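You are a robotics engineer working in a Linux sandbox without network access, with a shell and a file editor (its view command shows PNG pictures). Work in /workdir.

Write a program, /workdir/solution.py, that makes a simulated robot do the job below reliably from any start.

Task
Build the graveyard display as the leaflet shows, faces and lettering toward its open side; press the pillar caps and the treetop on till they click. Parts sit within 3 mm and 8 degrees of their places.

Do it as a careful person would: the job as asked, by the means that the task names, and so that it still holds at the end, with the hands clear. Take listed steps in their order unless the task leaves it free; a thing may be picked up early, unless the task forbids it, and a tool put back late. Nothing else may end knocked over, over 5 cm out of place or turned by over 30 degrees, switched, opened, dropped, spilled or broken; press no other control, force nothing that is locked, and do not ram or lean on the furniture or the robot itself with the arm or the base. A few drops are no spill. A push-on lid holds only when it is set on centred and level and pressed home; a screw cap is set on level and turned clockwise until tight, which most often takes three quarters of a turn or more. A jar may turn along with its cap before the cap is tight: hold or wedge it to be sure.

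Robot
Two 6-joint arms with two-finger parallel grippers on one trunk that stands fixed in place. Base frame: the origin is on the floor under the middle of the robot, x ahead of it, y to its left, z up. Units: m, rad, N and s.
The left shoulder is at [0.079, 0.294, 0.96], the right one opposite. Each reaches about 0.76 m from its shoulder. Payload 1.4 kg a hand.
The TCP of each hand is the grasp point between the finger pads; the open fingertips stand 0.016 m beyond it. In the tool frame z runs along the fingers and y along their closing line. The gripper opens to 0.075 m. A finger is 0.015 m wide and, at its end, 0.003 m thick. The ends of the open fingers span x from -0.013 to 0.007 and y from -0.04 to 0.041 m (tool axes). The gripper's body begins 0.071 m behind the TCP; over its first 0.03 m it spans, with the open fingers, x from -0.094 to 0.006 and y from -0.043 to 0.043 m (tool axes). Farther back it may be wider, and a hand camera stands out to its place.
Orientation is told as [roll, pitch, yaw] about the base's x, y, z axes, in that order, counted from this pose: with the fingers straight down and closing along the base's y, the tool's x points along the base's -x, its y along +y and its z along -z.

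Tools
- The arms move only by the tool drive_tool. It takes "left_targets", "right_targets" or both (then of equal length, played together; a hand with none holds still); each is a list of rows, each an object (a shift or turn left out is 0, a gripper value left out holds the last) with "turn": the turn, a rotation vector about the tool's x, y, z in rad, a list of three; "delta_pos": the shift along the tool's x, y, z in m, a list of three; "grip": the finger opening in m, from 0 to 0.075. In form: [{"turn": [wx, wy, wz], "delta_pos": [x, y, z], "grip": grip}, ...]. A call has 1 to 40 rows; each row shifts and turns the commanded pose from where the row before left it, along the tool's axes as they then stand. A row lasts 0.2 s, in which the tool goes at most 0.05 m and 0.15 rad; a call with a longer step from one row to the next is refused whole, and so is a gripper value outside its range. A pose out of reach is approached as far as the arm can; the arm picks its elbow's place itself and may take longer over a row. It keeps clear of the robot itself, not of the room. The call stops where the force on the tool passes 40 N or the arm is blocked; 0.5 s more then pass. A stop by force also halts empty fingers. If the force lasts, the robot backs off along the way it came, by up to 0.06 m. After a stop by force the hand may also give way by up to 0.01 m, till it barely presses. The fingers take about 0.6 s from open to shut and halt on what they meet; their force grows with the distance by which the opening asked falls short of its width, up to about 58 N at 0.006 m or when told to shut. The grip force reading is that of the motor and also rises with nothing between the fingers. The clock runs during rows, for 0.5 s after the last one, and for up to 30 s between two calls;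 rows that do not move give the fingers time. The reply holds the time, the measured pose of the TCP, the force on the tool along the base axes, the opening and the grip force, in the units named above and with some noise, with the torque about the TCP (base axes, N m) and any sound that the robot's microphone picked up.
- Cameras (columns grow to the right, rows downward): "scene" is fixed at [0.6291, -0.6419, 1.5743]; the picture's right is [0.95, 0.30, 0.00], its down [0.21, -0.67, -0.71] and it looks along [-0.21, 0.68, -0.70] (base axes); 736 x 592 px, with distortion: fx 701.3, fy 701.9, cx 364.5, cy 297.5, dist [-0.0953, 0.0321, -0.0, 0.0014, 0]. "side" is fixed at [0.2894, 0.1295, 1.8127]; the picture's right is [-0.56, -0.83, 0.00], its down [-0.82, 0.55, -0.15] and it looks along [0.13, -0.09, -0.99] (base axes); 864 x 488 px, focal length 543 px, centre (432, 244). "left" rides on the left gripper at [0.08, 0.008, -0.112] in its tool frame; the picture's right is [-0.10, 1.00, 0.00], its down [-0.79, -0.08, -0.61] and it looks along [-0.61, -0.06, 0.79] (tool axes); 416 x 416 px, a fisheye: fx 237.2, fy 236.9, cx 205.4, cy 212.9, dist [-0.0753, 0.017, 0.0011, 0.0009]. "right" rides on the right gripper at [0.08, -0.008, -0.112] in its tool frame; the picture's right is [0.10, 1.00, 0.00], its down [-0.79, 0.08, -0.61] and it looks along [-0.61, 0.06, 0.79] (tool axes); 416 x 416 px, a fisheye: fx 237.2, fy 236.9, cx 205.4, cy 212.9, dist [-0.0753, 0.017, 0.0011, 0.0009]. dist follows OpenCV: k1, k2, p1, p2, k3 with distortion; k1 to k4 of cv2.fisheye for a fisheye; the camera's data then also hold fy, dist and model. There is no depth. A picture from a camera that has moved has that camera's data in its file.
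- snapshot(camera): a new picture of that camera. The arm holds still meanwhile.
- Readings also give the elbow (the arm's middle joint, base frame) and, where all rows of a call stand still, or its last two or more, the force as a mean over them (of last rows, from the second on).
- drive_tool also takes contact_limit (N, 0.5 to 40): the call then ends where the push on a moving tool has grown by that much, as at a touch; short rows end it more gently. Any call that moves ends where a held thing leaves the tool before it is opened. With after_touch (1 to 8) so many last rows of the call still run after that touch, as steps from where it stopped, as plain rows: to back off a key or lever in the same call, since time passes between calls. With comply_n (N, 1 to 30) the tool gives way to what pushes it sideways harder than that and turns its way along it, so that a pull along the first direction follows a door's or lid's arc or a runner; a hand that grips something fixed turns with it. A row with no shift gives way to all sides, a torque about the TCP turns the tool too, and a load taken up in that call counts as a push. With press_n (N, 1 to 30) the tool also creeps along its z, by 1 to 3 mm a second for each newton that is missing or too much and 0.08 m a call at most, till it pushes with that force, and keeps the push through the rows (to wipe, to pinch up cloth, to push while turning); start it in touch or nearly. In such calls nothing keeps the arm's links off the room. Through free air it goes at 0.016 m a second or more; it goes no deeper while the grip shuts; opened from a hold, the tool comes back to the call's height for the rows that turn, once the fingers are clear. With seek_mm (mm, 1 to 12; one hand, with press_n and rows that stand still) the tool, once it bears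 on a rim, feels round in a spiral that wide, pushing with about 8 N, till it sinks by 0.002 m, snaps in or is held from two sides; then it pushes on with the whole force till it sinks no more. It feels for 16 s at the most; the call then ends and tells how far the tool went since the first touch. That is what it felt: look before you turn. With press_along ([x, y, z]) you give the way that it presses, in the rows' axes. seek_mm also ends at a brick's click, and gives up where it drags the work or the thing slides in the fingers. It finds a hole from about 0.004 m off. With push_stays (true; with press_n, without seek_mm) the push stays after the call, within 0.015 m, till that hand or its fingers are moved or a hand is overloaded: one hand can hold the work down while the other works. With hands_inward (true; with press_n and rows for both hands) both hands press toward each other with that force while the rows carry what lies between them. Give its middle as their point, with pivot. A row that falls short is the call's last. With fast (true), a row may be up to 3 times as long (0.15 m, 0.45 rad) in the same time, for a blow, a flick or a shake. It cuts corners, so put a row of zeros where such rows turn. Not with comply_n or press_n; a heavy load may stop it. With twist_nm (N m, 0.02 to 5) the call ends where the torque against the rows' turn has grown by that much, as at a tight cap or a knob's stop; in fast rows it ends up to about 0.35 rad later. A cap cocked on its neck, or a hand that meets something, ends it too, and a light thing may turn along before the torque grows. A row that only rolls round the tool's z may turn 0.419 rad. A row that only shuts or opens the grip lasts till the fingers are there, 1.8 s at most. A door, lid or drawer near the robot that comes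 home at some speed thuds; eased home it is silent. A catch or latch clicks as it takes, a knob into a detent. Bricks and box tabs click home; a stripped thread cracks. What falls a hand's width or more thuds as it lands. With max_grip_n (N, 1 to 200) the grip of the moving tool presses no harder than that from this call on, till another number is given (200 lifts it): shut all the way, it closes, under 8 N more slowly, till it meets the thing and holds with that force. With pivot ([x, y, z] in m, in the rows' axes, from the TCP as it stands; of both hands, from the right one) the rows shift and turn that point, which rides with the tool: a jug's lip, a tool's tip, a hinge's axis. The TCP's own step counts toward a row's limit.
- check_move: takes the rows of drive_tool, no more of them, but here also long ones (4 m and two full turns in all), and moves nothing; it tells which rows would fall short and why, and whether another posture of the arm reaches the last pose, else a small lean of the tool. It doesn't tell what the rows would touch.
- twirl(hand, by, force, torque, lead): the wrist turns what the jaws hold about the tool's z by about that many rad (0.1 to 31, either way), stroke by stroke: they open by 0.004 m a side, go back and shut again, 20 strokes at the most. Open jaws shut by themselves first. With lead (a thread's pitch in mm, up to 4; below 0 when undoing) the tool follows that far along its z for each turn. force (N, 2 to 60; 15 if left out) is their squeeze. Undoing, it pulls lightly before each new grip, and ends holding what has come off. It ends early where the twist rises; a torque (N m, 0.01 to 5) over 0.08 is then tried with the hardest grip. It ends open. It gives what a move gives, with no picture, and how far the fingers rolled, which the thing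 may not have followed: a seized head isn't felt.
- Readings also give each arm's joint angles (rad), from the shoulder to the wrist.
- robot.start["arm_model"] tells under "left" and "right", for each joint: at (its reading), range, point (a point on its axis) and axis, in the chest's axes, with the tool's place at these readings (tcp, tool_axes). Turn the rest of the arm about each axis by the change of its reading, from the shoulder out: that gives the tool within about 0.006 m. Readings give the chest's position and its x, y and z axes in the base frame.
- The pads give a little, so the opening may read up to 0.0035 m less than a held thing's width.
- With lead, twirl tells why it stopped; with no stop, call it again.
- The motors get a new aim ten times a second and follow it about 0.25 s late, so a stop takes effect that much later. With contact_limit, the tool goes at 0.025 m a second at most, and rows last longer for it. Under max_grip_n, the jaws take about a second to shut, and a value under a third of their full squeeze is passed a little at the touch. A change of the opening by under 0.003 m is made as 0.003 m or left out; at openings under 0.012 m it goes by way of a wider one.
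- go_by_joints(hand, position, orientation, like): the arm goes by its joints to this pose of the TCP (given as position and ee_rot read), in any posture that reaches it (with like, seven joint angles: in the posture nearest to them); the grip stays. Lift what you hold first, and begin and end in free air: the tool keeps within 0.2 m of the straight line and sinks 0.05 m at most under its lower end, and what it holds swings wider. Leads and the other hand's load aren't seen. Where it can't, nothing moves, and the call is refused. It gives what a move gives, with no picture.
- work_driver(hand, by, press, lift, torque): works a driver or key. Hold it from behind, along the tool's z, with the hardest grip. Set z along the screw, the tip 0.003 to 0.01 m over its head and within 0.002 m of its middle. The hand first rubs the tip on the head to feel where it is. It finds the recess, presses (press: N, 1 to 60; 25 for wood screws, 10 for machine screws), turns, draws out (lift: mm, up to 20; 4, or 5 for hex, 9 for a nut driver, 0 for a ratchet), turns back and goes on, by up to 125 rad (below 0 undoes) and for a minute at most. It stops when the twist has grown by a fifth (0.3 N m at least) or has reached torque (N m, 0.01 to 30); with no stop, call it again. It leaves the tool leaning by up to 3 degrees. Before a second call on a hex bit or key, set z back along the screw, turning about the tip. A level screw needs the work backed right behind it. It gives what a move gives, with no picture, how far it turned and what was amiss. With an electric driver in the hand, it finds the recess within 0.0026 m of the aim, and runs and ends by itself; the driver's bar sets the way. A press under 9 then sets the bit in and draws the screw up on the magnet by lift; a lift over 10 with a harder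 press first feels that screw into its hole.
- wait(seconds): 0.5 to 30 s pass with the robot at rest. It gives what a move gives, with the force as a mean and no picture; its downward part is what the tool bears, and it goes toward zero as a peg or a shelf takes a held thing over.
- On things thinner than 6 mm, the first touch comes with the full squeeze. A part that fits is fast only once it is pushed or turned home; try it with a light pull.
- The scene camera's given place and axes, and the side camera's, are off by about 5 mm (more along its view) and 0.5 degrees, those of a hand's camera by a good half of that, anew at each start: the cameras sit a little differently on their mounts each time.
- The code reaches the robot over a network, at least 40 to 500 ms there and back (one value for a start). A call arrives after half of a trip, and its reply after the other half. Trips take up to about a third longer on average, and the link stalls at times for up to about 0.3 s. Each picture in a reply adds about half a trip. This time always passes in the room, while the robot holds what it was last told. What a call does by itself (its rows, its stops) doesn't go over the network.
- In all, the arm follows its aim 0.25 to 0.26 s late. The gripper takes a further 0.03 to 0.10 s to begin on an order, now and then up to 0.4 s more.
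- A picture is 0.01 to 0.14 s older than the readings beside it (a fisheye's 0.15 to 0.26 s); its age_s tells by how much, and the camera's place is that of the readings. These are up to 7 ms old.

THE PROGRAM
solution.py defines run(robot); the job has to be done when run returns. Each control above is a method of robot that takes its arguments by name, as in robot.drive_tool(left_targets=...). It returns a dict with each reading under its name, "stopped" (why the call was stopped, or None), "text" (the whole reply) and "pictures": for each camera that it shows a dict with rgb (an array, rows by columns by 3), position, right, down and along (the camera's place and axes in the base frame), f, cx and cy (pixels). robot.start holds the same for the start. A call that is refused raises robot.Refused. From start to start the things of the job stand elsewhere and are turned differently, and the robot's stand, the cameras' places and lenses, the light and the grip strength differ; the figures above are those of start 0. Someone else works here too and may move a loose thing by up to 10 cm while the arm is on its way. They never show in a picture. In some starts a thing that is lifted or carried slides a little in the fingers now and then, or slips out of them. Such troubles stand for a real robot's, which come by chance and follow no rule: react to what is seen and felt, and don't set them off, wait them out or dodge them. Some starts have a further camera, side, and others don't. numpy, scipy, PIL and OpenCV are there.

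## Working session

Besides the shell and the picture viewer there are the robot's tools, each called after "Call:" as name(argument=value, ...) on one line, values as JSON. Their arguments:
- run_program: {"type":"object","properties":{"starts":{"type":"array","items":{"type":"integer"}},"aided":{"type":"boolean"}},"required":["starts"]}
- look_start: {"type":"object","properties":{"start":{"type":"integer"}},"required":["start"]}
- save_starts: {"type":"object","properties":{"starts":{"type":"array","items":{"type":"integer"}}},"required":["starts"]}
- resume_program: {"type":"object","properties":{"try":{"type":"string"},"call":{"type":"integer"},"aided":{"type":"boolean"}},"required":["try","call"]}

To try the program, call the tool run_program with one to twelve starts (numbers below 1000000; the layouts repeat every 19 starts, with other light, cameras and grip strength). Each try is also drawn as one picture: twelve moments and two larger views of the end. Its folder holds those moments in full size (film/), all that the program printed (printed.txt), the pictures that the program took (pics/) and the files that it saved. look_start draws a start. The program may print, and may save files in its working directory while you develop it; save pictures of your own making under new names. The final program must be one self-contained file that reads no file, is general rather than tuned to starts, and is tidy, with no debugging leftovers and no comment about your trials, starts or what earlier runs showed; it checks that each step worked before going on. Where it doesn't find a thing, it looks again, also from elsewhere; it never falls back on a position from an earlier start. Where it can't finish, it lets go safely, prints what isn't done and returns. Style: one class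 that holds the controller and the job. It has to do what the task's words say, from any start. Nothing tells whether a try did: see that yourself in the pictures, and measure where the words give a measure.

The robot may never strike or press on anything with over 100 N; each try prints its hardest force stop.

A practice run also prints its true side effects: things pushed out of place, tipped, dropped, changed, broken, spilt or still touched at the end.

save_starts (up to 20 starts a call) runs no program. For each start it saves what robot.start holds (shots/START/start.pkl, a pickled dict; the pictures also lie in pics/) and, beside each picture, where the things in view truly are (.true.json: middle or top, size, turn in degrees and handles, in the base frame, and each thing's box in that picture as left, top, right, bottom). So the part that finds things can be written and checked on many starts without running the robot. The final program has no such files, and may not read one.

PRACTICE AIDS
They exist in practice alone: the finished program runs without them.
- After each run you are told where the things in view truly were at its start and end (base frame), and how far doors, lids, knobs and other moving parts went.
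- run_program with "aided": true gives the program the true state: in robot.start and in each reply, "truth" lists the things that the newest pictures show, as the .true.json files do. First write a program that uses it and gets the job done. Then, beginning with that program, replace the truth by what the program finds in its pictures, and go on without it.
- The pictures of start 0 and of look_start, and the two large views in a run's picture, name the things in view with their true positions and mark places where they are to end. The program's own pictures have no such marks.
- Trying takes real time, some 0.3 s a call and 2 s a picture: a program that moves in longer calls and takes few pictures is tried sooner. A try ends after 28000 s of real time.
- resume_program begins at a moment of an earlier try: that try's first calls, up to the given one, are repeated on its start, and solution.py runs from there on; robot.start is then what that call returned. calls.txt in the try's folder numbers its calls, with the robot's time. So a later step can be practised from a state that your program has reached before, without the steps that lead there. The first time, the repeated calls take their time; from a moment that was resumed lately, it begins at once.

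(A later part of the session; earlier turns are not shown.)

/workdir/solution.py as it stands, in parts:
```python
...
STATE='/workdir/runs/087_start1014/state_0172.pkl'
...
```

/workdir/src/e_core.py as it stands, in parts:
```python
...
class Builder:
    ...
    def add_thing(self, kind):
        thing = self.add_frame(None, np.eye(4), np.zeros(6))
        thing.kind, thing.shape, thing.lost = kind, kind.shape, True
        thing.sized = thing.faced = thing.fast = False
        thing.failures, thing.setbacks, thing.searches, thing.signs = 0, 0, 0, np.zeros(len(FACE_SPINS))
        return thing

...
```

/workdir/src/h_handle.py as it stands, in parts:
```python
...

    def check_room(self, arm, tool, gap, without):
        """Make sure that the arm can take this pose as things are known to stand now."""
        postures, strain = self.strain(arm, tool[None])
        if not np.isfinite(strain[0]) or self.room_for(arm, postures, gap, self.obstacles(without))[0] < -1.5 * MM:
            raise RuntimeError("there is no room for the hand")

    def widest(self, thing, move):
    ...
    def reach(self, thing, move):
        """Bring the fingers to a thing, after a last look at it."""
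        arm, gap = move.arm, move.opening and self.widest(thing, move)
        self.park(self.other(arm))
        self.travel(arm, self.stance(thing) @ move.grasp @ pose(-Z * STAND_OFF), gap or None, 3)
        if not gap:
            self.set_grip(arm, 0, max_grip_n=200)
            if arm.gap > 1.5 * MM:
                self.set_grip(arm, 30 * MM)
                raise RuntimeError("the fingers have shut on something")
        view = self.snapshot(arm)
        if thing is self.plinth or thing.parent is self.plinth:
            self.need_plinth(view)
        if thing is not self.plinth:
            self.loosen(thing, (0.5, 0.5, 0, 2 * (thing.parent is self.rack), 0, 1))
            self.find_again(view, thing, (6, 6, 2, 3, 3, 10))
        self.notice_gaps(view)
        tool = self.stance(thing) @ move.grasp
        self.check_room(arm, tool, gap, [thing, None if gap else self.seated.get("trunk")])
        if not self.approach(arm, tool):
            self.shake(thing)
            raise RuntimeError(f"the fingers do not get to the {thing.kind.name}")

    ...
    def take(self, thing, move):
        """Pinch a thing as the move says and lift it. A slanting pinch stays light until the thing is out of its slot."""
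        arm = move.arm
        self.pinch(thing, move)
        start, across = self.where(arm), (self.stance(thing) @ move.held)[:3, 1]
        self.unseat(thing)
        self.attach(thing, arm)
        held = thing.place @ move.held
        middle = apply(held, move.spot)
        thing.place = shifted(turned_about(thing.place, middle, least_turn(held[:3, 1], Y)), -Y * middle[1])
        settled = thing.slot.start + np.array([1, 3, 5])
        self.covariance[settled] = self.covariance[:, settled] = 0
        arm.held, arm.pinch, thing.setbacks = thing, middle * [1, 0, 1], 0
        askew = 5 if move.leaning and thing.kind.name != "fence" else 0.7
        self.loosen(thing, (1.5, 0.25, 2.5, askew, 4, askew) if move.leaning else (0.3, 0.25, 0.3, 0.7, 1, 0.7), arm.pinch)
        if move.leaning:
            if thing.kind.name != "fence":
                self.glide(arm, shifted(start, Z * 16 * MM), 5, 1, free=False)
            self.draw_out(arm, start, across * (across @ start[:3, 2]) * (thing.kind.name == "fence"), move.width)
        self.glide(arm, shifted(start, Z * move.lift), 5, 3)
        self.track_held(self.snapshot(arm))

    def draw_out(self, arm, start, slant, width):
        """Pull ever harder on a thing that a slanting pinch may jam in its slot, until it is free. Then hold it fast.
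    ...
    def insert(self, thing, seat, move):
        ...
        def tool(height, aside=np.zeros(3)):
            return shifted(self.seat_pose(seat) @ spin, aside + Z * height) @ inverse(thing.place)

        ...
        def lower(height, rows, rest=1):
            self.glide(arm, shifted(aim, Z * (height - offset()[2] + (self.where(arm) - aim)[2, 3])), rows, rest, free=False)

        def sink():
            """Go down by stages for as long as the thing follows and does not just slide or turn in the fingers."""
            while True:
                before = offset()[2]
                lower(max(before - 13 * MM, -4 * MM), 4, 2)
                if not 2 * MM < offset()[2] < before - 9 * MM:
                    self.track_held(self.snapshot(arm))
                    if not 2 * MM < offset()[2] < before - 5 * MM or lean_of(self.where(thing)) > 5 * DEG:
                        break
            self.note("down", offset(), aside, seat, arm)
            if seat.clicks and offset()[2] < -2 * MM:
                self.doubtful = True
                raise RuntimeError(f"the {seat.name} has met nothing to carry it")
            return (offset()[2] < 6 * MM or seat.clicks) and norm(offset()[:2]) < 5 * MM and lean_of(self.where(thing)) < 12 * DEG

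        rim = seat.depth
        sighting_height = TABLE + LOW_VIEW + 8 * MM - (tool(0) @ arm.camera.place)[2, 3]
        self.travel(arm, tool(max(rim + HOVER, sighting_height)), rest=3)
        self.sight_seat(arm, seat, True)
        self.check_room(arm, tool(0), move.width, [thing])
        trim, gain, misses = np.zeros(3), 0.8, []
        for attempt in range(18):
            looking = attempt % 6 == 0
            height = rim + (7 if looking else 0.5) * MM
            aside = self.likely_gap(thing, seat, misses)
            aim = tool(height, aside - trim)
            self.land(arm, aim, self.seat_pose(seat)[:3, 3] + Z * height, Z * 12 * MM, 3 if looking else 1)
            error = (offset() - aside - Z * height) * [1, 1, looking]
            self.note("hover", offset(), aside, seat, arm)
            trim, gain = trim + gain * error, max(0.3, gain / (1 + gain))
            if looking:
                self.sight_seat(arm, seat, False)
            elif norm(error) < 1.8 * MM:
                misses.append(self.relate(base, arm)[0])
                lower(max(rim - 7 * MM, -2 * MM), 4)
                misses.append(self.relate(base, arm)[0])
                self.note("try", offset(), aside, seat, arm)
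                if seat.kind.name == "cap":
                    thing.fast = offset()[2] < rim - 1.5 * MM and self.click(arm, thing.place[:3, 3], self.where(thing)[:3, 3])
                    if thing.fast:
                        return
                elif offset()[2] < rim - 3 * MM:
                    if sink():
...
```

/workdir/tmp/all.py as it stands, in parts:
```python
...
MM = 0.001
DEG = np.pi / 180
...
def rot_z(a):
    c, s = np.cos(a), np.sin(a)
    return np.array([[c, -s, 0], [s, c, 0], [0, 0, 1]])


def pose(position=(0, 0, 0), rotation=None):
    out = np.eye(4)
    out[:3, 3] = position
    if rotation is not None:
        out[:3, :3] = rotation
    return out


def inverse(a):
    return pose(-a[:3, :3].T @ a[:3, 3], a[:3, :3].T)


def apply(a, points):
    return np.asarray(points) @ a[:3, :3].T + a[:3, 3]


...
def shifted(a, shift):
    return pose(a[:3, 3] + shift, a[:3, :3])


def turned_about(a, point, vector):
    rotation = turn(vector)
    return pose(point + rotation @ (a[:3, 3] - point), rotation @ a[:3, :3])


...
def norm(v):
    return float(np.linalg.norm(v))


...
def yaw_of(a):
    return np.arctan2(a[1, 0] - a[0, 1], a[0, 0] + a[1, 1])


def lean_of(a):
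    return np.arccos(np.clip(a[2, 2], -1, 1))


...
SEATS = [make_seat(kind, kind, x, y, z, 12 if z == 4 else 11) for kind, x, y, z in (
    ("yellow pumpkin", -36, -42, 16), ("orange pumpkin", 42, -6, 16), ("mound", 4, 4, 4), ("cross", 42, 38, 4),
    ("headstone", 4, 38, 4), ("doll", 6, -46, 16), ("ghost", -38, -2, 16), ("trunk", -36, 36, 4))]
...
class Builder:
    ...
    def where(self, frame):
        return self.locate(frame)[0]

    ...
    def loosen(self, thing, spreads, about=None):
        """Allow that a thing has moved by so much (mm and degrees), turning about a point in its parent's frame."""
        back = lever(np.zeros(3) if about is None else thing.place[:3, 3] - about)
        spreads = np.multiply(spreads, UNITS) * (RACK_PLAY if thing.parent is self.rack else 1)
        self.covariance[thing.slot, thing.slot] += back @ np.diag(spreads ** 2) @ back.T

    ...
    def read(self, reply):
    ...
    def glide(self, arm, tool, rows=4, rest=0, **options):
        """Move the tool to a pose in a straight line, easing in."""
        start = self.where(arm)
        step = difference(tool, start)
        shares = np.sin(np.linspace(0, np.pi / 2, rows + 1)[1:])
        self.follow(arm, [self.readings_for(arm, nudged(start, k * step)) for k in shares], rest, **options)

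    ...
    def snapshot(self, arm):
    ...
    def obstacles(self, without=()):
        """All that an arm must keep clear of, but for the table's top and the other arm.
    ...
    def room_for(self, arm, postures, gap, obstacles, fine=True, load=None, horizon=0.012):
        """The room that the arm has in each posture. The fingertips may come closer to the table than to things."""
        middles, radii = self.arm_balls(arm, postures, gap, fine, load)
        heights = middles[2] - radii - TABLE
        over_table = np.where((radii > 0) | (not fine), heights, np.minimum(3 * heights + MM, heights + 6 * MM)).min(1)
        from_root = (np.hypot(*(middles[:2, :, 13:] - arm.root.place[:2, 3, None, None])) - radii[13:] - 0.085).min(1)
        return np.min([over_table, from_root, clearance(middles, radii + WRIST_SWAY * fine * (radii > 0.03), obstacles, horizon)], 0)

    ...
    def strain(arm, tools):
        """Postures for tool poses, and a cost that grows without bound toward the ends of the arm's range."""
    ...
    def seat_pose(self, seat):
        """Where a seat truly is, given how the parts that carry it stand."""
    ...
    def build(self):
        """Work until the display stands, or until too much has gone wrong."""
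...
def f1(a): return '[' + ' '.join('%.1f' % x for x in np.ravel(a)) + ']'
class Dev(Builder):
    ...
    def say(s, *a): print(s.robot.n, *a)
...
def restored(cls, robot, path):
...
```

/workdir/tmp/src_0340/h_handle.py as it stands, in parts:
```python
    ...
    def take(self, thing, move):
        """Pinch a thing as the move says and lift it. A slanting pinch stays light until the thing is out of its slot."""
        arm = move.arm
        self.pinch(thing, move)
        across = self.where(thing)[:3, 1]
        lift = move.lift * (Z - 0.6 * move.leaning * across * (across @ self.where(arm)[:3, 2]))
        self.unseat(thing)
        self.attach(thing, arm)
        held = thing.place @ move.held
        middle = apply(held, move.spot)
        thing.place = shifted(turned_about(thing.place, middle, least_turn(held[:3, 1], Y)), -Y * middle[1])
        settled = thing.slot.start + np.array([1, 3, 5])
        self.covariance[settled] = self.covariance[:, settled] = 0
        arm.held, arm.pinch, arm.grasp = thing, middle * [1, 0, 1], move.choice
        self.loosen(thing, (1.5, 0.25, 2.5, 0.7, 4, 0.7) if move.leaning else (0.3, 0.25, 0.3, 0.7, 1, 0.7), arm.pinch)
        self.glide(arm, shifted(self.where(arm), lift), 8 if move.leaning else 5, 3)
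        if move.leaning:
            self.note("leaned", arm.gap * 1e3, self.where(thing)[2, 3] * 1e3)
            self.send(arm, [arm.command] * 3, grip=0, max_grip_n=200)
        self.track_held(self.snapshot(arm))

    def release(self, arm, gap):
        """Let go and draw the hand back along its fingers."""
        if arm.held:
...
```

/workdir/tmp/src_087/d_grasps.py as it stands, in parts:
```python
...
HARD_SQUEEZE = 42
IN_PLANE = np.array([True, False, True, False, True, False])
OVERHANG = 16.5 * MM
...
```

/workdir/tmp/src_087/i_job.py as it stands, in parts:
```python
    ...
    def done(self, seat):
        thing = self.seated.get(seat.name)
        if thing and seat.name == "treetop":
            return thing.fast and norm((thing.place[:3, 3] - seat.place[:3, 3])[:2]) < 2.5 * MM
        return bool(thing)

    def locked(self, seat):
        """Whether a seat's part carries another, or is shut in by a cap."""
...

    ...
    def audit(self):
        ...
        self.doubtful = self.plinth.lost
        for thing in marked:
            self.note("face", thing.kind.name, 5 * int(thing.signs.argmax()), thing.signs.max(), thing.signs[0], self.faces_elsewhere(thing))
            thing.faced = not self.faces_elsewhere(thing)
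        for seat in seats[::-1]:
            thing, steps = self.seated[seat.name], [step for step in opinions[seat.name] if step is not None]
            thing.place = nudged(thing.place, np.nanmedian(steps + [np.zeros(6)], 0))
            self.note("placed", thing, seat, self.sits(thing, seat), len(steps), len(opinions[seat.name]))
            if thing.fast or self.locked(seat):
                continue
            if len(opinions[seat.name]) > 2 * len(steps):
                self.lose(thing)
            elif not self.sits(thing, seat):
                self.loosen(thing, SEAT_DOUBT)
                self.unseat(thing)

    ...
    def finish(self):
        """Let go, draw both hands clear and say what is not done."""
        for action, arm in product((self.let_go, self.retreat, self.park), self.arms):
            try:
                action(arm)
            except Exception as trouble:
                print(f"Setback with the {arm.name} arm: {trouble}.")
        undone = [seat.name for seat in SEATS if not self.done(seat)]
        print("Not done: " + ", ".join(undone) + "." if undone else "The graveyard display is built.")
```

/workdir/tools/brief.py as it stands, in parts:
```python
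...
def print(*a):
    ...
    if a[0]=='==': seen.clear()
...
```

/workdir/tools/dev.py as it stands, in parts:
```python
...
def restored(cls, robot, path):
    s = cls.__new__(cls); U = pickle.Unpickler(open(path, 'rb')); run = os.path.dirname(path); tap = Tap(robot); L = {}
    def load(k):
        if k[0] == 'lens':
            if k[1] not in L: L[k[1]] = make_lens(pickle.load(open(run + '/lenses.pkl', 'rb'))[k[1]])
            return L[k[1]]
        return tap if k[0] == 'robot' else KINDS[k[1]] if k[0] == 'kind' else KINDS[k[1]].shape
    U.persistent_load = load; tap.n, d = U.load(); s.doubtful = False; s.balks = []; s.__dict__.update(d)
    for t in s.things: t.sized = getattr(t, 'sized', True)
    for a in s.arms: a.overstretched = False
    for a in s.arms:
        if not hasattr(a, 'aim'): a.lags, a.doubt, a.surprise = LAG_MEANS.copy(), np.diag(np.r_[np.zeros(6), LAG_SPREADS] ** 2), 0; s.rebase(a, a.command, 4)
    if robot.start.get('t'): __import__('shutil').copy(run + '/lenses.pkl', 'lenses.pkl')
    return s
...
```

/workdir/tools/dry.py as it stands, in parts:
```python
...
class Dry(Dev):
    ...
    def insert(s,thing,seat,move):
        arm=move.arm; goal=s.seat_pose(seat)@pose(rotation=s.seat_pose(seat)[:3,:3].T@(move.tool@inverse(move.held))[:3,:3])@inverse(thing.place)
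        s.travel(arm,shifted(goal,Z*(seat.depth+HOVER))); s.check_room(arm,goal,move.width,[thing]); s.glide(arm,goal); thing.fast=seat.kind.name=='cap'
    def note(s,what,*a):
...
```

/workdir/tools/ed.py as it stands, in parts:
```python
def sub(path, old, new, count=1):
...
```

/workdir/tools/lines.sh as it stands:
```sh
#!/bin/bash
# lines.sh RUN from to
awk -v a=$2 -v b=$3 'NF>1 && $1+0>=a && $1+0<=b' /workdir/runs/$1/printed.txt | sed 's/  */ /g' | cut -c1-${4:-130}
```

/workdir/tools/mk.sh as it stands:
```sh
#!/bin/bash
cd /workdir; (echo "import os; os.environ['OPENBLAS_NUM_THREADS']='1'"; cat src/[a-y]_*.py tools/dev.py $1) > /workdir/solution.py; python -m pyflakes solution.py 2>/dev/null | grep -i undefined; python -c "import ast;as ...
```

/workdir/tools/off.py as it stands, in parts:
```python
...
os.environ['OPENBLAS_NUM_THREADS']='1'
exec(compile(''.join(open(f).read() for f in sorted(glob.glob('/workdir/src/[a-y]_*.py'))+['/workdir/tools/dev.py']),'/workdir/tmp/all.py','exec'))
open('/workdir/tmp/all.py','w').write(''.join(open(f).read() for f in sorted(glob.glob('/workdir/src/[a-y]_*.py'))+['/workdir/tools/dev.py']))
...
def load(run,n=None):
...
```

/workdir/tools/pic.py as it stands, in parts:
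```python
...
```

```bash
cd /workdir && PYTHONPATH=tools python - <<'E'
from ed import *
sub('src/h_handle.py','''        askew = 5 if move.leaning and thing.kind.name != "fence" else 0.7
        self.loosen(thing, (1.5, 0.25, 2.5, askew, 4, askew) if move.leaning else (0.3, 0.25, 0.3, 0.7, 1, 0.7), arm.pinch)
        if move.leaning:
            if thing.kind.name != "fence":
                self.glide(arm, shifted(start, Z * 16 * MM), 5, 1, free=False)
            self.draw_out(arm, start, across * (across @ start[:3, 2]) * (thing.kind.name == "fence"), move.width)
''','''        self.loosen(thing, (1.5, 0.25, 2.5, 0.7, 4, 0.7) if move.leaning else (0.3, 0.25, 0.3, 0.7, 1, 0.7), arm.pinch)
        if move.leaning and thing.kind.name == "fence":
            self.draw_out(arm, start, across * (across @ start[:3, 2]), move.width)
        elif move.leaning:
            self.glide(arm, shifted(start, Z * 16 * MM), 5, 1, free=False)
            self.draw_out(arm, start, np.zeros(3), move.width)
            if thing.kind.name not in FLAT_SIDED or arm.gap > move.width:
                self.loosen(thing, (0, 0, 0, 5, 0, 5), arm.pinch)
''')
sub('src/d_grasps.py','''IN_PLANE = ''','''FLAT_SIDED = ("mound", "cross", "headstone", "pillar")
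IN_PLANE = ''')
E
cat > tmp/e50.py <<'E'
import sys
class P(Dev):
    def note(s, what, *a):
        Dev.note(s, what, *a)
        if what in ('try',):
            arm=a[3]; t=arm.held; r=s.robot.r.snapshot(camera=arm.name); T=r['truth']; T=T['things'] if isinstance(T,dict) else T
            c=[x for x in T if t.kind.name in x['name']]; p=[x for x in T if 'plinth' in x['name']]; W=s.where(t); m=apply(W,t.shape.middle)
            c.sort(key=lambda x:norm(x['centre']-m))
            if c and p:
                s.say('TRUE rel',f1((np.array(c[0]['centre'])-p[0]['centre'])*1e3),'yaw',c[0]['yaw'],'tilt',c[0].get('tilt'),'plinth',p[0]['yaw'])
                s.say('MINE rel',f1((m-s.where(s.plinth)[:3,3])*1e3-[0,0,13]),'yaw %.1f'%(yaw_of(W)/DEG),'up',f1(W[:2,2]/DEG),'plinth %.1f'%(yaw_of(s.where(s.plinth))/DEG),'cam',f1((s.where(arm)@arm.camera.place)[:3,3]*1e3-m*1e3))
            s.count=getattr(s,'count',0)+(what=='try')
            if s.count>=TRIES: raise KeyboardInterrupt
        if what=='placed': raise KeyboardInterrupt
def run(robot):
    import traceback
    s=restored(P,robot,STATE); s.pics=True
    try: s.build()
    except KeyboardInterrupt: pass
    print('\n'*3000)
E
(echo "STATE='/workdir/runs/087_start1014/state_0162.pkl'; TRIES=8"; cat tmp/e50.py) > tmp/e51.py; tools/mk.sh tmp/e51.py
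```

```text
(no output)
```

Call:
resume_program(try="087_start1014", call=162, aided=true)

```text
start 1014: the program ran to its end; ended at 991 s after 191 calls; force stops 0; side effects: none; picture: runs/091_start1014/film.png
truly, at the start (base frame, m): display plinth middle [0.609, 0.001, 0.753], turned -40.0 degrees; stone pillar middle [0.35, 0.056, 0.772], turned 129.0 degrees; stone pillar middle [0.537, 0.31, 0.772], turned -75.0 degrees; stone pillar middle [0.496, -0.08, 0.772], turned -39.0 degrees; stone pillar middle [0.377, 0.106, 0.772], turned 14.0 degrees; fence panel middle [0.516, 0.17, 0.766], turned -45.0 degrees; fence panel middle [0.489, 0.143, 0.766], turned -45.0 degrees; fence panel middle [0.462, 0.116, 0.766], turned -45.0 degrees; headstone middle [0.564, 0.166, 0.767], turned 112.0 degrees; stone cross middle [0.771, -0.135, 0.773], turned -45.0 degrees; tree trunk middle [0.81, -0.173, 0.78], turned -45.0 degrees; moss mound middle [0.427, -0.088, 0.753], turned -79.0 degrees; orange model pumpkin middle [0.559, -0.238, 0.755], turned 52.0 degrees; yellow model pumpkin middle [0.621, -0.224, 0.752], turned 99.0 degrees; model ghost middle [0.448, 0.022, 0.76], turned 160.0 degrees; tiny doll middle [0.581, -0.189, 0.762], turned 88.0 degrees
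truly, at the end (base frame, m): display plinth middle [0.487, -0.082, 0.753], turned -41.0 degrees; stone pillar middle [0.349, 0.056, 0.772], turned 127.0 degrees; stone pillar middle [0.537, 0.31, 0.772], turned -75.0 degrees; stone pillar middle [0.289, 0.056, 0.772], turned -30.0 degrees; stone pillar middle [0.377, 0.106, 0.772], turned 14.0 degrees; fence panel middle [0.516, 0.17, 0.766], turned -45.0 degrees; fence panel middle [0.489, 0.143, 0.766], turned -45.0 degrees; fence panel middle [0.462, 0.116, 0.766], turned -45.0 degrees; headstone middle [0.564, 0.166, 0.767], turned 112.0 degrees; stone cross middle [0.543, -0.081, 0.773], turned -41.0 degrees; tree trunk middle [0.81, -0.173, 0.78], turned -45.0 degrees; moss mound middle [0.493, -0.082, 0.757], turned 139.0 degrees; orange model pumpkin middle [0.514, -0.114, 0.771], turned -93.0 degrees; yellow model pumpkin middle [0.432, -0.09, 0.768], turned 137.0 degrees; model ghost middle [0.328, 0.099, 0.76], turned 1.0 degrees; tiny doll middle [0.581, -0.189, 0.762], turned 88.0 degrees
```

```bash
cd /workdir && grep -v '^$' $(ls -d runs/09*_start1014 | tail -1)/printed.txt | sed 's/  */ /g' | cut -c1-200; tools/lines.sh 087_start1013 363 400 120
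```

```text
162 PLAN t0 cpu2 cross [773.7 -138.1] right cost 9.7 to cross tilts 69 68 w12 z54 lean True
164 cross q0.12 s1.8 b0.12 err[1.6 -0.8 -0.2]
166 landed [-0.3 -0.7 -0.0 -0.2 0.0 -0.1] [-3.1 -1.1 1.2]
167 grip 11.8 of 12.0, 16.0 N
169 pull 2.50 11.20 13.00 [7.7 2.6 28.4 0.8 -3.1 0.5]
172 cross q0.07 s1.7 b1.00 err[1.6 -2.6 1.0] held [54.9 0.0 31.2]
174 plinth q0.14 s2.5 b0.58 
174 cross q0.13 s3.5 b1.00 err[1.2 0.7 0.3] held [55.5 0.8 29.5]
174 TROUBLE there is no room for the hand
Setback: there is no room for the hand.
175 PLAN t446 cpu4 cross [544.0 -85.7] right cost 0.1 DUMP [590.8 -289.1 759.4]
177 cross q0.03 s1.5 b1.00 err[0.3 1.9 1.1] held [56.6 0.6 26.6]
181 cross q0.05 s2.0 b0.63 err[-0.2 -3.0 4.9]
183 plinth q0.06 s1.7 b0.93 
183 stand q0.11 s1.7 b0.41 
185 stand q0.09 s1.8 b0.54 
187 SIZED cross 3 views 9 was 88 90@-104 c802 | 91@76 c1741
187 SIZEDTRUE cross tilt 90 yaw 167.0 mine -13 [1.2 -4.5 -1.0]
187 PLAN t478 cpu7 cross [607.0 -229.6] right cost 11.0 to cross tilts 30 60 w28 z42 lean False
189 cross q0.04 s0.7 b0.66 err[0.2 -2.4 -1.0]
191 landed [1.4 -0.6 0.0 -0.0 -0.2 0.1] [-1.6 0.3 -0.7]
192 grip 26.9 of 28.0, 49.9 N
194 cross q0.04 s2.8 b1.00 err[0.1 -4.0 -0.3] held [33.9 0.0 36.6]
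196 plinth q0.10 s1.0 b0.70 
196 cross q0.17 s4.0 b1.00 err[1.6 0.8 1.0] held [35.5 -0.6 37.0]
196 TROUBLE there is no room for the hand
Setback: there is no room for the hand.
197 PLAN t503 cpu9 cross [542.1 -86.7] right cost 22.1 to [381.0 43.3] tilts 61 21 w28 z43 lean False
199 cross q0.06 s1.0 b1.00 err[1.3 0.4 -0.8] held [37.8 -0.6 33.1]
203 cross q0.04 s1.0 b0.42 err[1.5 0.0 3.1]
205 plinth q0.14 s1.6 b0.77 
205 rack q0.25 s2.0 b0.09 
207 plinth q0.05 s2.1 b0.79 
207 rack q0.20 s2.4 b0.13 
210 plinth q0.11 s2.3 b0.80 
210 SIZED cross 3 views 10 was 91 90@-60 c1160 | 90@120 c2307
210 SIZEDTRUE cross tilt 90 yaw -149.0 mine 31 [1.1 -1.3 -0.3]
210 PLAN t542 cpu19 cross [378.6 44.6] left cost 22.3 to [410.0 43.2] tilts 2 2 w28 z42 lean False
212 cross q0.07 s1.0 b0.50 err[0.3 1.1 -0.3]
214 landed [-0.6 0.5 1.2 0.2 -0.1 0.2] [-3.0 1.1 2.0]
215 grip 26.9 of 28.0, 50.2 N
217 cross q0.13 s3.3 b1.00 err[0.1 1.4 -0.1] held [41.2 0.0 15.4]
219 cross q0.11 s2.3 b1.00 err[0.3 0.2 -0.8] held [40.3 0.2 16.8]
223 cross q0.06 s1.2 b0.61 err[1.5 -0.8 1.2]
225 plinth q0.10 s2.2 b0.78 
225 rack q0.25 s2.6 b0.40 
227 plinth q0.12 s0.7 b0.78 
227 rack q0.21 s0.8 b0.11 
230 plinth q0.04 s1.4 b0.88 
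230 rack q0.24 s1.1 b0.15 
230 SIZED cross 3 views 9 was 90 90@-120 c871 | 90@60 c2080
230 SIZEDTRUE cross tilt 90 yaw 150.0 mine -32 [1.4 -1.8 -0.2]
230 PLAN t598 cpu29 cross [408.9 44.0] left cost 23.8 to [408.8 43.9] tilts 2 2 w28 z42 lean False
233 cross q0.07 s1.0 b0.53 err[0.5 0.7 -0.2]
235 landed [1.0 -1.0 0.3 0.0 0.1 -0.1] [2.3 -0.5 4.0]
236 grip 26.9 of 28.0, 50.3 N
238 cross q0.06 s1.7 b1.00 err[1.0 -0.0 -0.1] held [-42.3 0.0 13.0]
240 cross q0.06 s0.8 b1.00 err[1.0 -0.2 0.3] held [-43.0 0.3 12.1]
244 cross q0.07 s1.3 b0.55 err[2.4 -0.8 0.6]
246 plinth q0.13 s1.3 b0.75 
249 plinth q0.03 s1.3 b0.88 
249 rack q0.23 s1.3 b0.33 
251 plinth q0.13 s0.8 b0.78 
251 rack q0.24 s1.5 b0.19 
251 SIZED cross 3 views 9 was 90 90@-119 c2135 | 90@61 c3734
251 SIZEDTRUE cross tilt 90 yaw 152.0 mine -29 [1.1 -1.5 0.0]
251 PLAN t666 cpu37 cross [405.8 45.7] right cost 16.9 to [395.4 18.5] tilts 50 40 w28 z41 lean False
253 cross q0.15 s1.4 b0.71 err[0.2 0.8 0.0]
255 landed [-0.2 -0.4 0.8 -0.3 0.2 -0.1] [-0.9 -1.1 1.5]
256 grip 26.9 of 28.0, 50.1 N
258 cross q0.15 s2.6 b1.00 err[-0.3 -0.4 -1.2] held [-21.7 -0.0 46.6]
260 cross q0.08 s1.9 b1.00 err[0.6 -0.1 0.3] held [-22.2 -0.5 46.8]
264 cross q0.12 s3.0 b0.38 err[0.8 -28.0 24.8]
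266 plinth q0.11 s1.1 b0.79 
266 rack q0.21 s0.7 b0.21 
268 plinth q0.03 s1.0 b0.90 
268 rack q0.23 s1.7 b0.24 
271 plinth q0.10 s1.4 b0.79 
271 SIZED cross 3 views 12 was 29 104@112 c2462 | 27@-84 c2526? | 152@97 c2770? | 111@-57 c2801
271 SIZEDTRUE cross tilt 90 yaw 25.0 mine -148 [0.4 -2.6 -1.4]
271 TROUBLE no way to move the cross
Setback: no way to move the cross.
273 TROUBLE no way to move the cross
Setback: no way to move the cross.
275 plinth q0.11 s1.2 b0.80 
275 rack q0.17 s1.2 b0.55 
277 plinth q0.16 s1.6 b0.76 
277 rack q0.23 s1.4 b0.30 
279 plinth q0.07 s1.0 b0.77 
279 rack q0.20 s1.6 b0.31 
279 stand q0.12 s1.2 b0.60 
282 plinth q0.14 s1.1 b0.74 
282 rack q0.17 s1.0 b0.46 
284 plinth q0.09 s0.7 b0.78 
284 rack q0.17 s0.7 b0.18 
284 FOUND cross [406.0 22.2 744.0] up [0.0 1.0 0.0] yaw -156 [2300.3 4650.6 3219.0] err[0.7 1.7 0.0]
286 plinth q0.13 s0.7 b0.78 
286 rack q0.24 s1.9 b0.05 
288 plinth q0.12 s0.8 b0.76 
288 rack q0.23 s0.5 b0.38 
291 plinth q0.05 s1.0 b0.88 
291 rack q0.22 s0.8 b0.24 
291 SIZED cross 3 views 14 was 90 89@115 c2416 | 91@-65 c3284? | 77@-131 c3783 | 99@-32 c3938
291 SIZEDTRUE cross tilt 90 yaw 25.0 mine -155 [0.9 -1.7 -0.1]
291 PLAN t814 cpu83 cross [406.0 21.2] left cost 19.8 to [409.6 43.3] tilts 1 1 w12 z26 lean False
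294 cross q0.11 s1.0 b0.44 err[0.2 0.7 -0.1]
296 landed [-1.4 0.3 -0.9 0.0 0.4 -0.1] [1.0 -0.2 1.6]
297 grip 11.2 of 12.0, 50.2 N
299 cross q0.26 s1.1 b1.00 err[-0.0 0.9 0.2] held [-26.5 -0.0 12.6]
301 cross q0.11 s1.3 b1.00 err[0.4 0.4 -1.4] held [-26.5 -0.1 12.6]
305 cross q0.06 s0.6 b0.51 err[0.7 -0.6 0.1]
307 plinth q0.14 s1.3 b0.74 
307 rack q0.22 s1.8 b0.19 
309 plinth q0.09 s1.2 b0.83 
309 rack q0.21 s1.1 b0.58 
311 plinth q0.12 s0.9 b0.77 
311 rack q0.23 s1.5 b0.08 
311 SIZED cross 3 views 10 was 90 90@-120 c1528 | 90@60 c2689
311 SIZEDTRUE cross tilt 90 yaw 151.0 mine -30 [0.5 -1.6 -0.1]
311 PLAN t881 cpu92 cross [408.7 45.4] right cost 16.7 to [395.2 18.5] tilts 50 40 w28 z41 lean False
314 cross q0.23 s0.8 b0.65 err[-0.2 0.8 -0.1]
316 landed [-0.0 0.1 0.6 -0.1 -0.0 0.2] [-0.6 -0.5 1.3]
317 grip 26.9 of 28.0, 49.5 N
319 cross q0.12 s2.7 b1.00 err[0.1 0.5 -0.6] held [-22.6 0.0 46.8]
321 cross q0.10 s2.2 b1.00 err[-0.0 -0.4 -0.2] held [-23.3 -1.4 46.8]
325 cross q0.07 s0.6 b0.66 err[1.2 0.4 -0.2]
327 plinth q0.13 s0.9 b0.74 
327 rack q0.23 s1.3 b0.16 
329 plinth q0.03 s1.6 b0.88 
329 rack q0.26 s1.4 b0.19 
332 plinth q0.12 s2.3 b0.76 
332 rack q0.20 s1.8 b0.25 
332 SIZED cross 3 views 12 was 0 1@-122 c1036 | 180@56 c1674?
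332 SIZEDTRUE cross tilt 0 yaw 30.0 mine 30 [1.7 -1.7 0.5]
332 PLAN t951 cpu97 cross [394.7 18.3] right cost 1.3 to cross tilts 30 30 w8 z41 lean False
334 cross q0.07 s1.3 b0.67 err[0.9 0.8 -0.2]
336 landed [-0.9 -0.5 -0.2 -0.3 -0.0 -0.2] [-0.9 -0.7 1.3]
337 grip 7.4 of 8.0, 50.1 N
339 cross q0.21 s1.1 b1.00 err[1.6 2.4 0.3] held [20.7 0.0 46.1]
341 plinth q0.10 s3.4 b0.77 
341 cross q0.40 s1.6 b1.00 err[0.9 -0.2 0.5] held [20.9 0.1 46.0]
343 hover [0.1 -0.7 6.4] aside [0.0 0.0] F 0.11
344 plinth q0.10 s2.0 b0.77 
344 cross q0.30 s1.2 b1.00 err[1.5 -0.7 -0.3] held [21.4 0.1 45.8]
346 hover [-0.3 0.6 0.9] aside [0.0 0.0] F -0.1
347 try [0.6 -0.7 -8.0] aside [0.0 0.0] F 1.2
347 TRUE rel [56.0 1.0 24.0] yaw -42.0 tilt 1 plinth -41.0
347 MINE rel [57.1 0.4 23.7] yaw -41.1 up [-0.1 0.1] plinth -41.1 cam [-105.8 87.2 75.0]
349 cross q0.24 s1.3 b1.00 err[1.1 -0.9 -0.6] held [21.1 0.2 45.8]
349 down [0.4 0.2 -0.4] aside [0.0 0.0] F 2.83
352 plinth q0.09 s1.1 b0.80 
352 cross q0.12 s1.9 b0.26 err[0.6 0.0 -0.2]
352 PLACED cross [0.2 0.1 0.2 -0.1 1.3 -1.3] True
365 plinth q0.21 s1.3 b0.63 
365 ghost q0.13 s1.6 b0.71 
365 PLACED ghost [0.1 0.1 0.1 -1.0 0.4 -0.1] True
365 PLAN t849 cpu93 trunk [606.3 -149.4] right cost 1.6 to trunk tilts 40 40 w14 z54 lean False
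368 trunk q0.28 s1.7 b0.45 
370 landed [0.0 1.1 0.4 0.0 -0.3 0.0] [-1.8 -1.1 1.1]
371 grip 12.3 of 14.0, 50.4 N
373 trunk q0.34 s4.7 b1.00 held [35.3 -0.0 51.9]
373 PLAN t868 cpu94 trunk [598.0 -150.9] right cost 1.6 to trunk tilts 40 53 w13 z52 lean False
375 plinth q0.26 s1.8 b0.37 
375 trunk q0.37 s3.0 b1.00 held [40.6 -0.5 44.1]
377 hover [-0.9 -0.4 6.5] aside [0.0 0.0] F 0.08
378 plinth q0.29 s4.0 b0.36 
378 trunk q0.33 s1.9 b1.00 held [39.2 -0.5 46.6]
380 hover [1.2 0.3 1.6] aside [0.0 0.0] F -0.3
381 try [4.3 4.3 1.7] aside [0.0 0.0] F 1.1
384 hover [0.2 -0.2 1.2] aside [0.0 0.0] F 0.1
385 try [2.5 3.1 0.6] aside [0.0 0.0] F 2.2
388 hover [0.9 0.7 2.7] aside [-0.5 0.0] F 0.3
389 try [3.0 3.1 0.7] aside [-0.5 0.0] F 1.6
392 hover [-0.1 -0.4 1.6] aside [-0.8 -0.2] F -0.3
393 try [2.1 2.5 0.9] aside [-0.8 -0.2] F 1.7
396 hover [-2.0 -1.0 1.5] aside [-1.2 -0.2] F 0.4
397 try [-0.5 1.1 0.2] aside [-1.2 -0.2] F 3.9
400 hover [-0.3 0.4 8.4] aside [-1.2 -0.2] F 0.21
```

```bash
cd /workdir && cat > tmp/t404.py <<'E'
exec(open('/workdir/tools/off.py').read())
for n in (175,197):
    s=load('091_start1014',n); a=s.arms[1]; t=a.held; seat=[x for x in SEATS if x.name=='cross'][0]
    names=['beam','furn']+[x.kind.name for x in s.things if x is not t and not x.lost]; s.busy=None; obs=s.obstacles([t])
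    for k in (0,1):
      for dp in (0,-3,3):
        T=s.seat_pose(seat)@pose(rotation=rot_z(np.pi*k))@inverse(turned_about(t.place,a.pinch,Y*dp*DEG))
        P,st=s.strain(a,T[None])
        if not np.isfinite(st[0]): continue
        own=s.room_for(a,P,a.gap,[])[0]
        print(k,dp,'tilt %.1f'%(180-lean_of(T)/DEG),'strain %.1f'%st[0],'own %.1f'%(own*1e3),[(nm,round(float(r)*1e3,1)) for nm,o in zip(names,obs) for r in s.room_for(a,P,a.gap,[o]) if r<min(own,.012)-1e-4],'cam',f1((T@a.camera.place)[:3,3]*1e3))
E
python tmp/t404.py
```

```text
/workdir/runs/091_start1014/state_0174.pkl
0 0 tilt 73.8 strain 0.3 own -1.8 [] cam [456.0 -195.5 756.6]
0 -3 tilt 70.8 strain 0.3 own 6.2 [] cam [454.7 -196.9 764.1]
0 3 tilt 76.8 strain 0.3 own -9.7 [] cam [457.6 -193.8 749.2]
/workdir/runs/091_start1014/state_0196.pkl
1 0 tilt 69.0 strain 0.3 own -4.4 [] cam [445.9 -201.8 753.3]
1 -3 tilt 66.0 strain 0.2 own 3.9 [] cam [445.0 -203.1 761.2]
1 3 tilt 72.0 strain 0.3 own -12.7 [] cam [447.2 -200.3 745.6]
```

```bash
cd /workdir && (echo "STATE='/workdir/runs/087_start1013/state_0373.pkl'; TRIES=3"; cat tmp/e50.py) > tmp/e51.py; ls runs/087_start1013/state_037*; tools/mk.sh tmp/e51.py; python tools/pic.py 087_start1013 368 373 375 378 400 full; tools/lines.sh 087_start1013 440 480 120 | grep -v "hover\|plinth q"
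```

```text
runs/087_start1013/state_0373.pkl
224 224
442 try [3.7 -0.6 -0.7] aside [1.8 -2.0] F 3.0
446 try [-3.1 0.9 1.3] aside [-5.5 -1.2] F 2.5
447 TROUBLE the trunk does not go in
448 PLAN t989 cpu97 aside trunk [480.6 163.6] right cost 0.8 to [488.5 -26.4] tilts 53 53 w13 z53 lean False
450 trunk q0.29 s2.1 b1.00 held [38.8 -0.6 48.1]
453 lag [-4.0 0.4 -0.3 -5.5 8.0 -3.8] s28
454 trunk q0.19 s2.8 b0.61 
456 stand q0.10 s2.9 b0.74 
458 rack q0.30 s1.5 b0.17 
458 stand q0.10 s2.7 b0.75 
461 stand q0.15 s3.6 b0.75 
461 SIZED trunk 3 views 5 was 0 0@-45 c979 | 177@-58 c3843?
461 PLAN t1025 cpu100 trunk [492.0 -21.4] left cost 1.0 to trunk tilts 20 20 w14 z54 lean False
463 trunk q0.16 s0.4 b0.77 
465 landed [-4.0 2.3 -3.4 0.9 0.7 -0.2] [-0.4 0.2 -0.1]
468 landed [1.6 0.1 2.5 0.2 -0.0 -0.1] [-1.0 -0.7 0.4]
471 landed [-0.2 0.1 -1.4 0.4 0.4 -0.1] [0.5 -0.3 -0.1]
472 grip 12.3 of 14.0, 50.1 N
474 trunk q0.19 s0.7 b1.00 held [16.7 -0.0 58.8]
476 trunk q0.16 s0.5 b1.00 held [16.1 0.0 59.0]
479 trunk q0.16 s1.5 b1.00 held [16.3 0.0 58.9]
```

Call:
resume_program(try="087_start1013", call=373, aided=true)

```text
start 1013: the program ran to its end; ended at 898 s after 19 calls; force stops 0; side effects: yard trunk is still touched; picture: runs/092_start1013/film.png
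truly, at the start (base frame, m): display plinth middle [0.574, 0.132, 0.753], turned -89.0 degrees; stone pillar middle [0.425, 0.283, 0.772], turned 27.0 degrees; stone pillar middle [0.457, 0.176, 0.772], turned 67.0 degrees; stone pillar middle [0.706, 0.357, 0.772], turned -50.0 degrees; stone pillar middle [0.458, 0.242, 0.772], turned -128.0 degrees; fence panel middle [0.635, 0.305, 0.766], turned -90.0 degrees; fence panel middle [0.597, 0.305, 0.766], turned -90.0 degrees; fence panel middle [0.559, 0.305, 0.766], turned -90.0 degrees; headstone middle [0.645, -0.223, 0.767], turned -15.0 degrees; stone cross middle [0.6, -0.091, 0.773], turned -90.0 degrees; tree trunk middle [0.6, -0.145, 0.78], turned -90.0 degrees; moss mound middle [0.649, -0.002, 0.753], turned -114.0 degrees; orange model pumpkin middle [0.52, 0.252, 0.755], turned 160.0 degrees; yellow model pumpkin middle [0.476, 0.337, 0.752], turned 94.0 degrees; model ghost middle [0.738, -0.182, 0.76], turned 156.0 degrees; tiny doll middle [0.449, 0.011, 0.762], turned -155.0 degrees
truly, at the end (base frame, m): display plinth middle [0.443, 0.128, 0.753], turned -87.0 degrees; stone pillar middle [0.425, 0.283, 0.772], turned 27.0 degrees; stone pillar middle [0.393, 0.337, 0.772], turned -90.0 degrees; stone pillar middle [0.706, 0.357, 0.772], turned -50.0 degrees; stone pillar middle [0.458, 0.242, 0.772], turned -128.0 degrees; fence panel middle [0.635, 0.305, 0.766], turned -90.0 degrees; fence panel middle [0.597, 0.305, 0.766], turned -90.0 degrees; fence panel middle [0.559, 0.305, 0.766], turned -90.0 degrees; headstone middle [0.481, 0.126, 0.771], turned -87.0 degrees; stone cross middle [0.482, 0.088, 0.773], turned -88.0 degrees; tree trunk middle [0.474, 0.169, 0.792], turned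 -88.0 degrees; moss mound middle [0.447, 0.124, 0.757], turned -88.0 degrees; orange model pumpkin middle [0.438, 0.087, 0.771], turned 122.0 degrees; yellow model pumpkin middle [0.4, 0.162, 0.768], turned 58.0 degrees; model ghost middle [0.44, 0.166, 0.776], turned -88.0 degrees; tiny doll middle [0.394, 0.121, 0.778], turned -88.0 degrees
```

```bash
cd /workdir && grep -v '^$' $(ls -d runs/09*_start1013 | tail -1)/printed.txt | sed 's/  */ /g' | cut -c1-200
```

```text
373 PLAN t0 cpu1 trunk [598.0 -150.9] right cost 1.6 to trunk tilts 40 53 w13 z52 lean False
375 plinth q0.26 s1.8 b0.37 
375 trunk q0.34 s3.5 b1.00 err[0.5 -1.3 2.7] held [40.6 -0.5 44.1]
377 hover [0.1 0.5 7.2] aside [0.0 0.0] F 0.25
378 plinth q0.28 s1.2 b0.37 
378 trunk q0.35 s2.0 b1.00 err[1.7 -0.3 1.8] held [39.1 -0.5 46.9]
380 hover [0.6 -0.6 1.2] aside [0.0 0.0] F 0.7
381 try [3.0 3.3 1.4] aside [0.0 0.0] F 0.9
381 TRUE rel [33.0 42.0 39.0] yaw -88.0 tilt 12 plinth -87.0
381 MINE rel [36.8 40.2 39.9] yaw -88.0 up [-1.1 -0.8] plinth -87.8 cam [-139.7 -43.5 30.6]
384 hover [-0.8 -0.8 0.4] aside [-0.2 0.0] F -0.6
385 try [2.0 2.6 0.7] aside [-0.2 0.0] F 1.8
385 TRUE rel [32.0 41.0 39.0] yaw -88.0 tilt 12 plinth -87.0
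385 MINE rel [36.2 39.5 39.2] yaw -87.8 up [-0.5 -0.7] plinth -87.8 cam [-140.0 -44.1 32.2]
388 hover [0.6 1.3 1.8] aside [0.0 0.2] F -0.3
389 try [1.5 2.1 0.5] aside [0.0 0.2] F 1.9
389 TRUE rel [31.0 41.0 39.0] yaw -88.0 tilt 11 plinth -87.0
389 MINE rel [35.9 39.2 39.0] yaw -87.7 up [-0.3 -0.5] plinth -87.8 cam [-139.7 -44.2 33.0]
```

View /workdir/tmp/a.png

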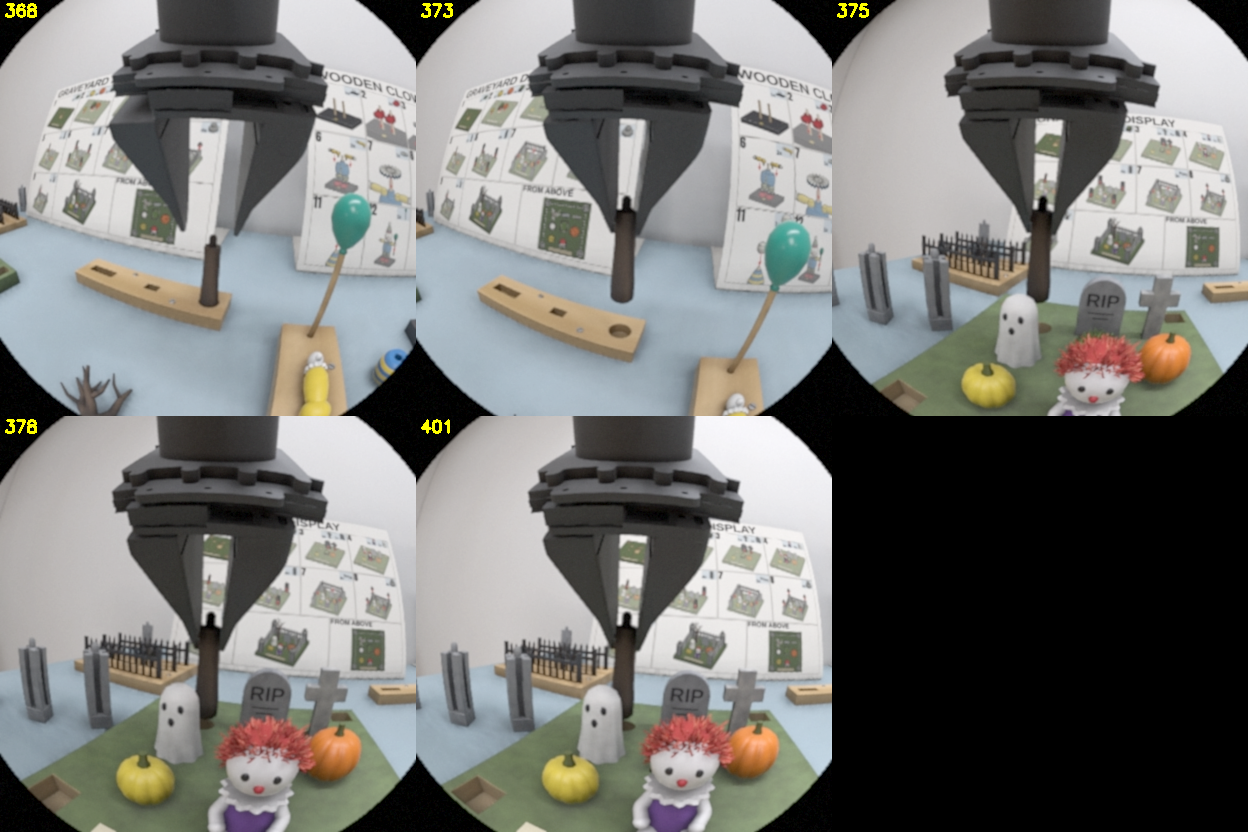

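```bash
cd /workdir && PYTHONPATH=tools python - <<'E'
from ed import *
sub('src/h_handle.py','''    def check_room(self, arm, tool, gap, without):
        """Make sure that the arm can take this pose as things are known to stand now."""
        postures, strain = self.strain(arm, tool[None])
        if not np.isfinite(strain[0]) or self.room_for(arm, postures, gap, self.obstacles(without))[0] < -1.5 * MM:
            raise RuntimeError("there is no room for the hand")
''','''    def check_room(self, arm, tools, gap, without):
        """Make sure that the arm can take one of these poses as things are known to stand now. Tells the first that it can."""
        postures, strain = self.strain(arm, np.array(tools))
        fitting = np.isfinite(strain) & (self.room_for(arm, postures, gap, self.obstacles(without)) >= -1.5 * MM)
        if not fitting.any():
            raise RuntimeError("there is no room for the hand")
        return int(fitting.argmax())
''')
sub('src/h_handle.py','self.check_room(arm, tool, gap, [thing, None','self.check_room(arm, [tool], gap, [thing, None')
sub('src/h_handle.py','''        def sink():
''','''        def floor():
            """The height to aim at in the end. Where the hand lacks room, the thing is to slide the last bit by itself."""
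            heights = [0] if seat.on else [0, 4 * MM]
            return heights[self.check_room(arm, [tool(height) for height in heights], move.width, [thing])] or -4 * MM

        def sink():
''')
sub('src/h_handle.py','lower(max(before - 13 * MM, -4 * MM), 4, 2)','lower(max(before - 13 * MM, bottom), 4, 2)')
sub('src/h_handle.py','''        self.check_room(arm, tool(0), move.width, [thing])
        trim, gain, misses = np.zeros(3), 0.8, []''','''        bottom, trim, gain, misses = floor(), np.zeros(3), 0.8, []''')
sub('src/h_handle.py','''                    self.check_room(arm, tool(0), move.width, [thing])
''','''                    bottom = floor()
''')
sub('src/h_handle.py','lower(max(rim - 7 * MM, -2 * MM), 4)','lower(max(rim - 7 * MM, -2 * MM, bottom), 4)')
sub('src/i_job.py','''            if thing.fast or self.locked(seat):
                continue
            if len(opinions[seat.name]) > 2 * len(steps):''','''            if thing.fast or self.locked(seat):
                thing.missed = len(opinions[seat.name]) > max(2, 3 * len(steps))
            elif len(opinions[seat.name]) > 2 * len(steps):''')
sub('src/i_job.py','if not self.done(seat)]\n        print(','if not self.done(seat) or self.seated[seat.name].missed]\n        print(')
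sub('src/e_core.py','thing.sized = thing.faced = thing.fast = False','thing.sized = thing.faced = thing.fast = thing.missed = False')
sub('tools/dev.py',"t.sized = getattr(t, 'sized', True)","t.sized = getattr(t, 'sized', True); t.missed = getattr(t, 'missed', False)")
E
grep -n "check_room" -r src tools; sed -i 's/s.check_room(arm,goal,/s.check_room(arm,[goal],/' tools/dry.py; sed -n 205,237p src/b_things.py
```

```text
src/h_handle.py:54:    def check_room(self, arm, tools, gap, without):
src/h_handle.py:105:        self.check_room(arm, [tool], gap, [thing, None if gap else self.seated.get("trunk")])
src/h_handle.py:310:            return heights[self.check_room(arm, [tool(height) for height in heights], move.width, [thing])] or -4 * MM
tools/dry.py:33:        s.travel(arm,shifted(goal,Z*(seat.depth+HOVER))); s.check_room(arm,goal,move.width,[thing]); s.glide(arm,goal); thing.fast=seat.kind.name=='cap'
              [(-0.06, -0.99, 0.1), (0.89, 0.44, 0.1), (-0.8, 0.6, 0.1)], rough=0.4)]}


def make_seat(name, kind, x, y, z, depth, yaw=0, on=(), base="plinth"):
    """A place for a part on a base: how deep the part goes in, and the seats whose parts carry it."""
    return Record(name=name, kind=KINDS[kind], place=pose(np.array([x, y, z]) * MM, rot_z(yaw * DEG)),
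                  depth=depth * MM, on=on, base=base, clicks=kind in ("cap", "treetop"))


CORNERS = {"back left": (-68, 68), "back right": (68, 68), "front left": (-68, -68), "front right": (68, -68)}
SEATS = [make_seat(kind, kind, x, y, z, 12 if z == 4 else 11) for kind, x, y, z in (
    ("yellow pumpkin", -36, -42, 16), ("orange pumpkin", 42, -6, 16), ("mound", 4, 4, 4), ("cross", 42, 38, 4),
    ("headstone", 4, 38, 4), ("doll", 6, -46, 16), ("ghost", -38, -2, 16), ("trunk", -36, 36, 4))]
SEATS += [make_seat(corner + " pillar", "pillar", x, y, 4, 12) for corner, (x, y) in CORNERS.items()]
SEATS += [make_seat("back fence", "fence", 0, 68, 16, 45.5, 0, ("back left pillar", "back right pillar")),
          make_seat("left fence", "fence", -68, 0, 16, 45.5, 90, ("front left pillar", "back left pillar")),
          make_seat("right fence", "fence", 68, 0, 16, 45.5, 90, ("front right pillar", "back right pillar"))]
SEATS += [make_seat(corner + " cap", "cap", x, y, 61.5, 7.2, 0, (corner + " pillar",)) for corner, (x, y) in CORNERS.items()]
SEATS += [make_seat("treetop", "treetop", -36, 36, 65.4, 9.6, 0, ("trunk",))]

SLOTS = [make_seat(f"slot {k + 2}", "fence", 0, k * 38.2, 4, 10.6, base="rack") for k in (-1, 0, 1)]
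SLOTS += [make_seat(kind + " slot", kind, x, 0, 4, 9, base="stand") for kind, x in (("headstone", -51.9), ("cross", 7.5), ("trunk", 61.8))]

SEAT_DOUBT = np.array([1, 1, 1.5, 2.5, 2.5, 4])
FENCE_DOUBT = np.array([0.3, 0.3, 3, 0.5, 0.5, 0.3])
RACK_PLAY = np.array([1.5, 0.5, 0, 2, 0, 0.2])
SAFE_CORNER = np.array([-0.08, -0.205])
STAND_ON_BENCH = pose((0.3885, 0.003, 0))
LANDMARKS = dotted(model([solid(block(215, -85, 680, 330, -1, 0), "table"), BENCH.solids[2]] + KINDS["rack"].shape.solids
                         + moved(KINDS["stand"].shape.solids, STAND_ON_BENCH)), 2400)
LEAFLET_FOOT = dotted(model([solid([(i * 210, j + 35 * k, 99 * k) for i in (-1, 1) for j in (0, 1) for k in (0, 1)], "paper")]), 4000)
```

```bash
cd /workdir && PYTHONPATH=tools python - <<'E'
from ed import *
sub('src/i_job.py','''            if thing.fast or self.locked(seat):
                thing.missed = len(opinions[seat.name]) > max(2, 3 * len(steps))
            elif len(opinions[seat.name]) > 2 * len(steps):''','''            thing.missed = len(opinions[seat.name]) > max(2, 3 * len(steps))
            if thing.fast or self.locked(seat):
                continue
            if len(opinions[seat.name]) > 2 * len(steps):''')
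E
(echo "STATE='/workdir/runs/087_start1014/state_0162.pkl'; TRIES=8"; cat tmp/e50.py | sed 's/if what==.placed.: raise/if what in("placed","trouble"): raise/') > tmp/e51.py; tools/mk.sh tmp/e51.py
```

```text
(no output)
```

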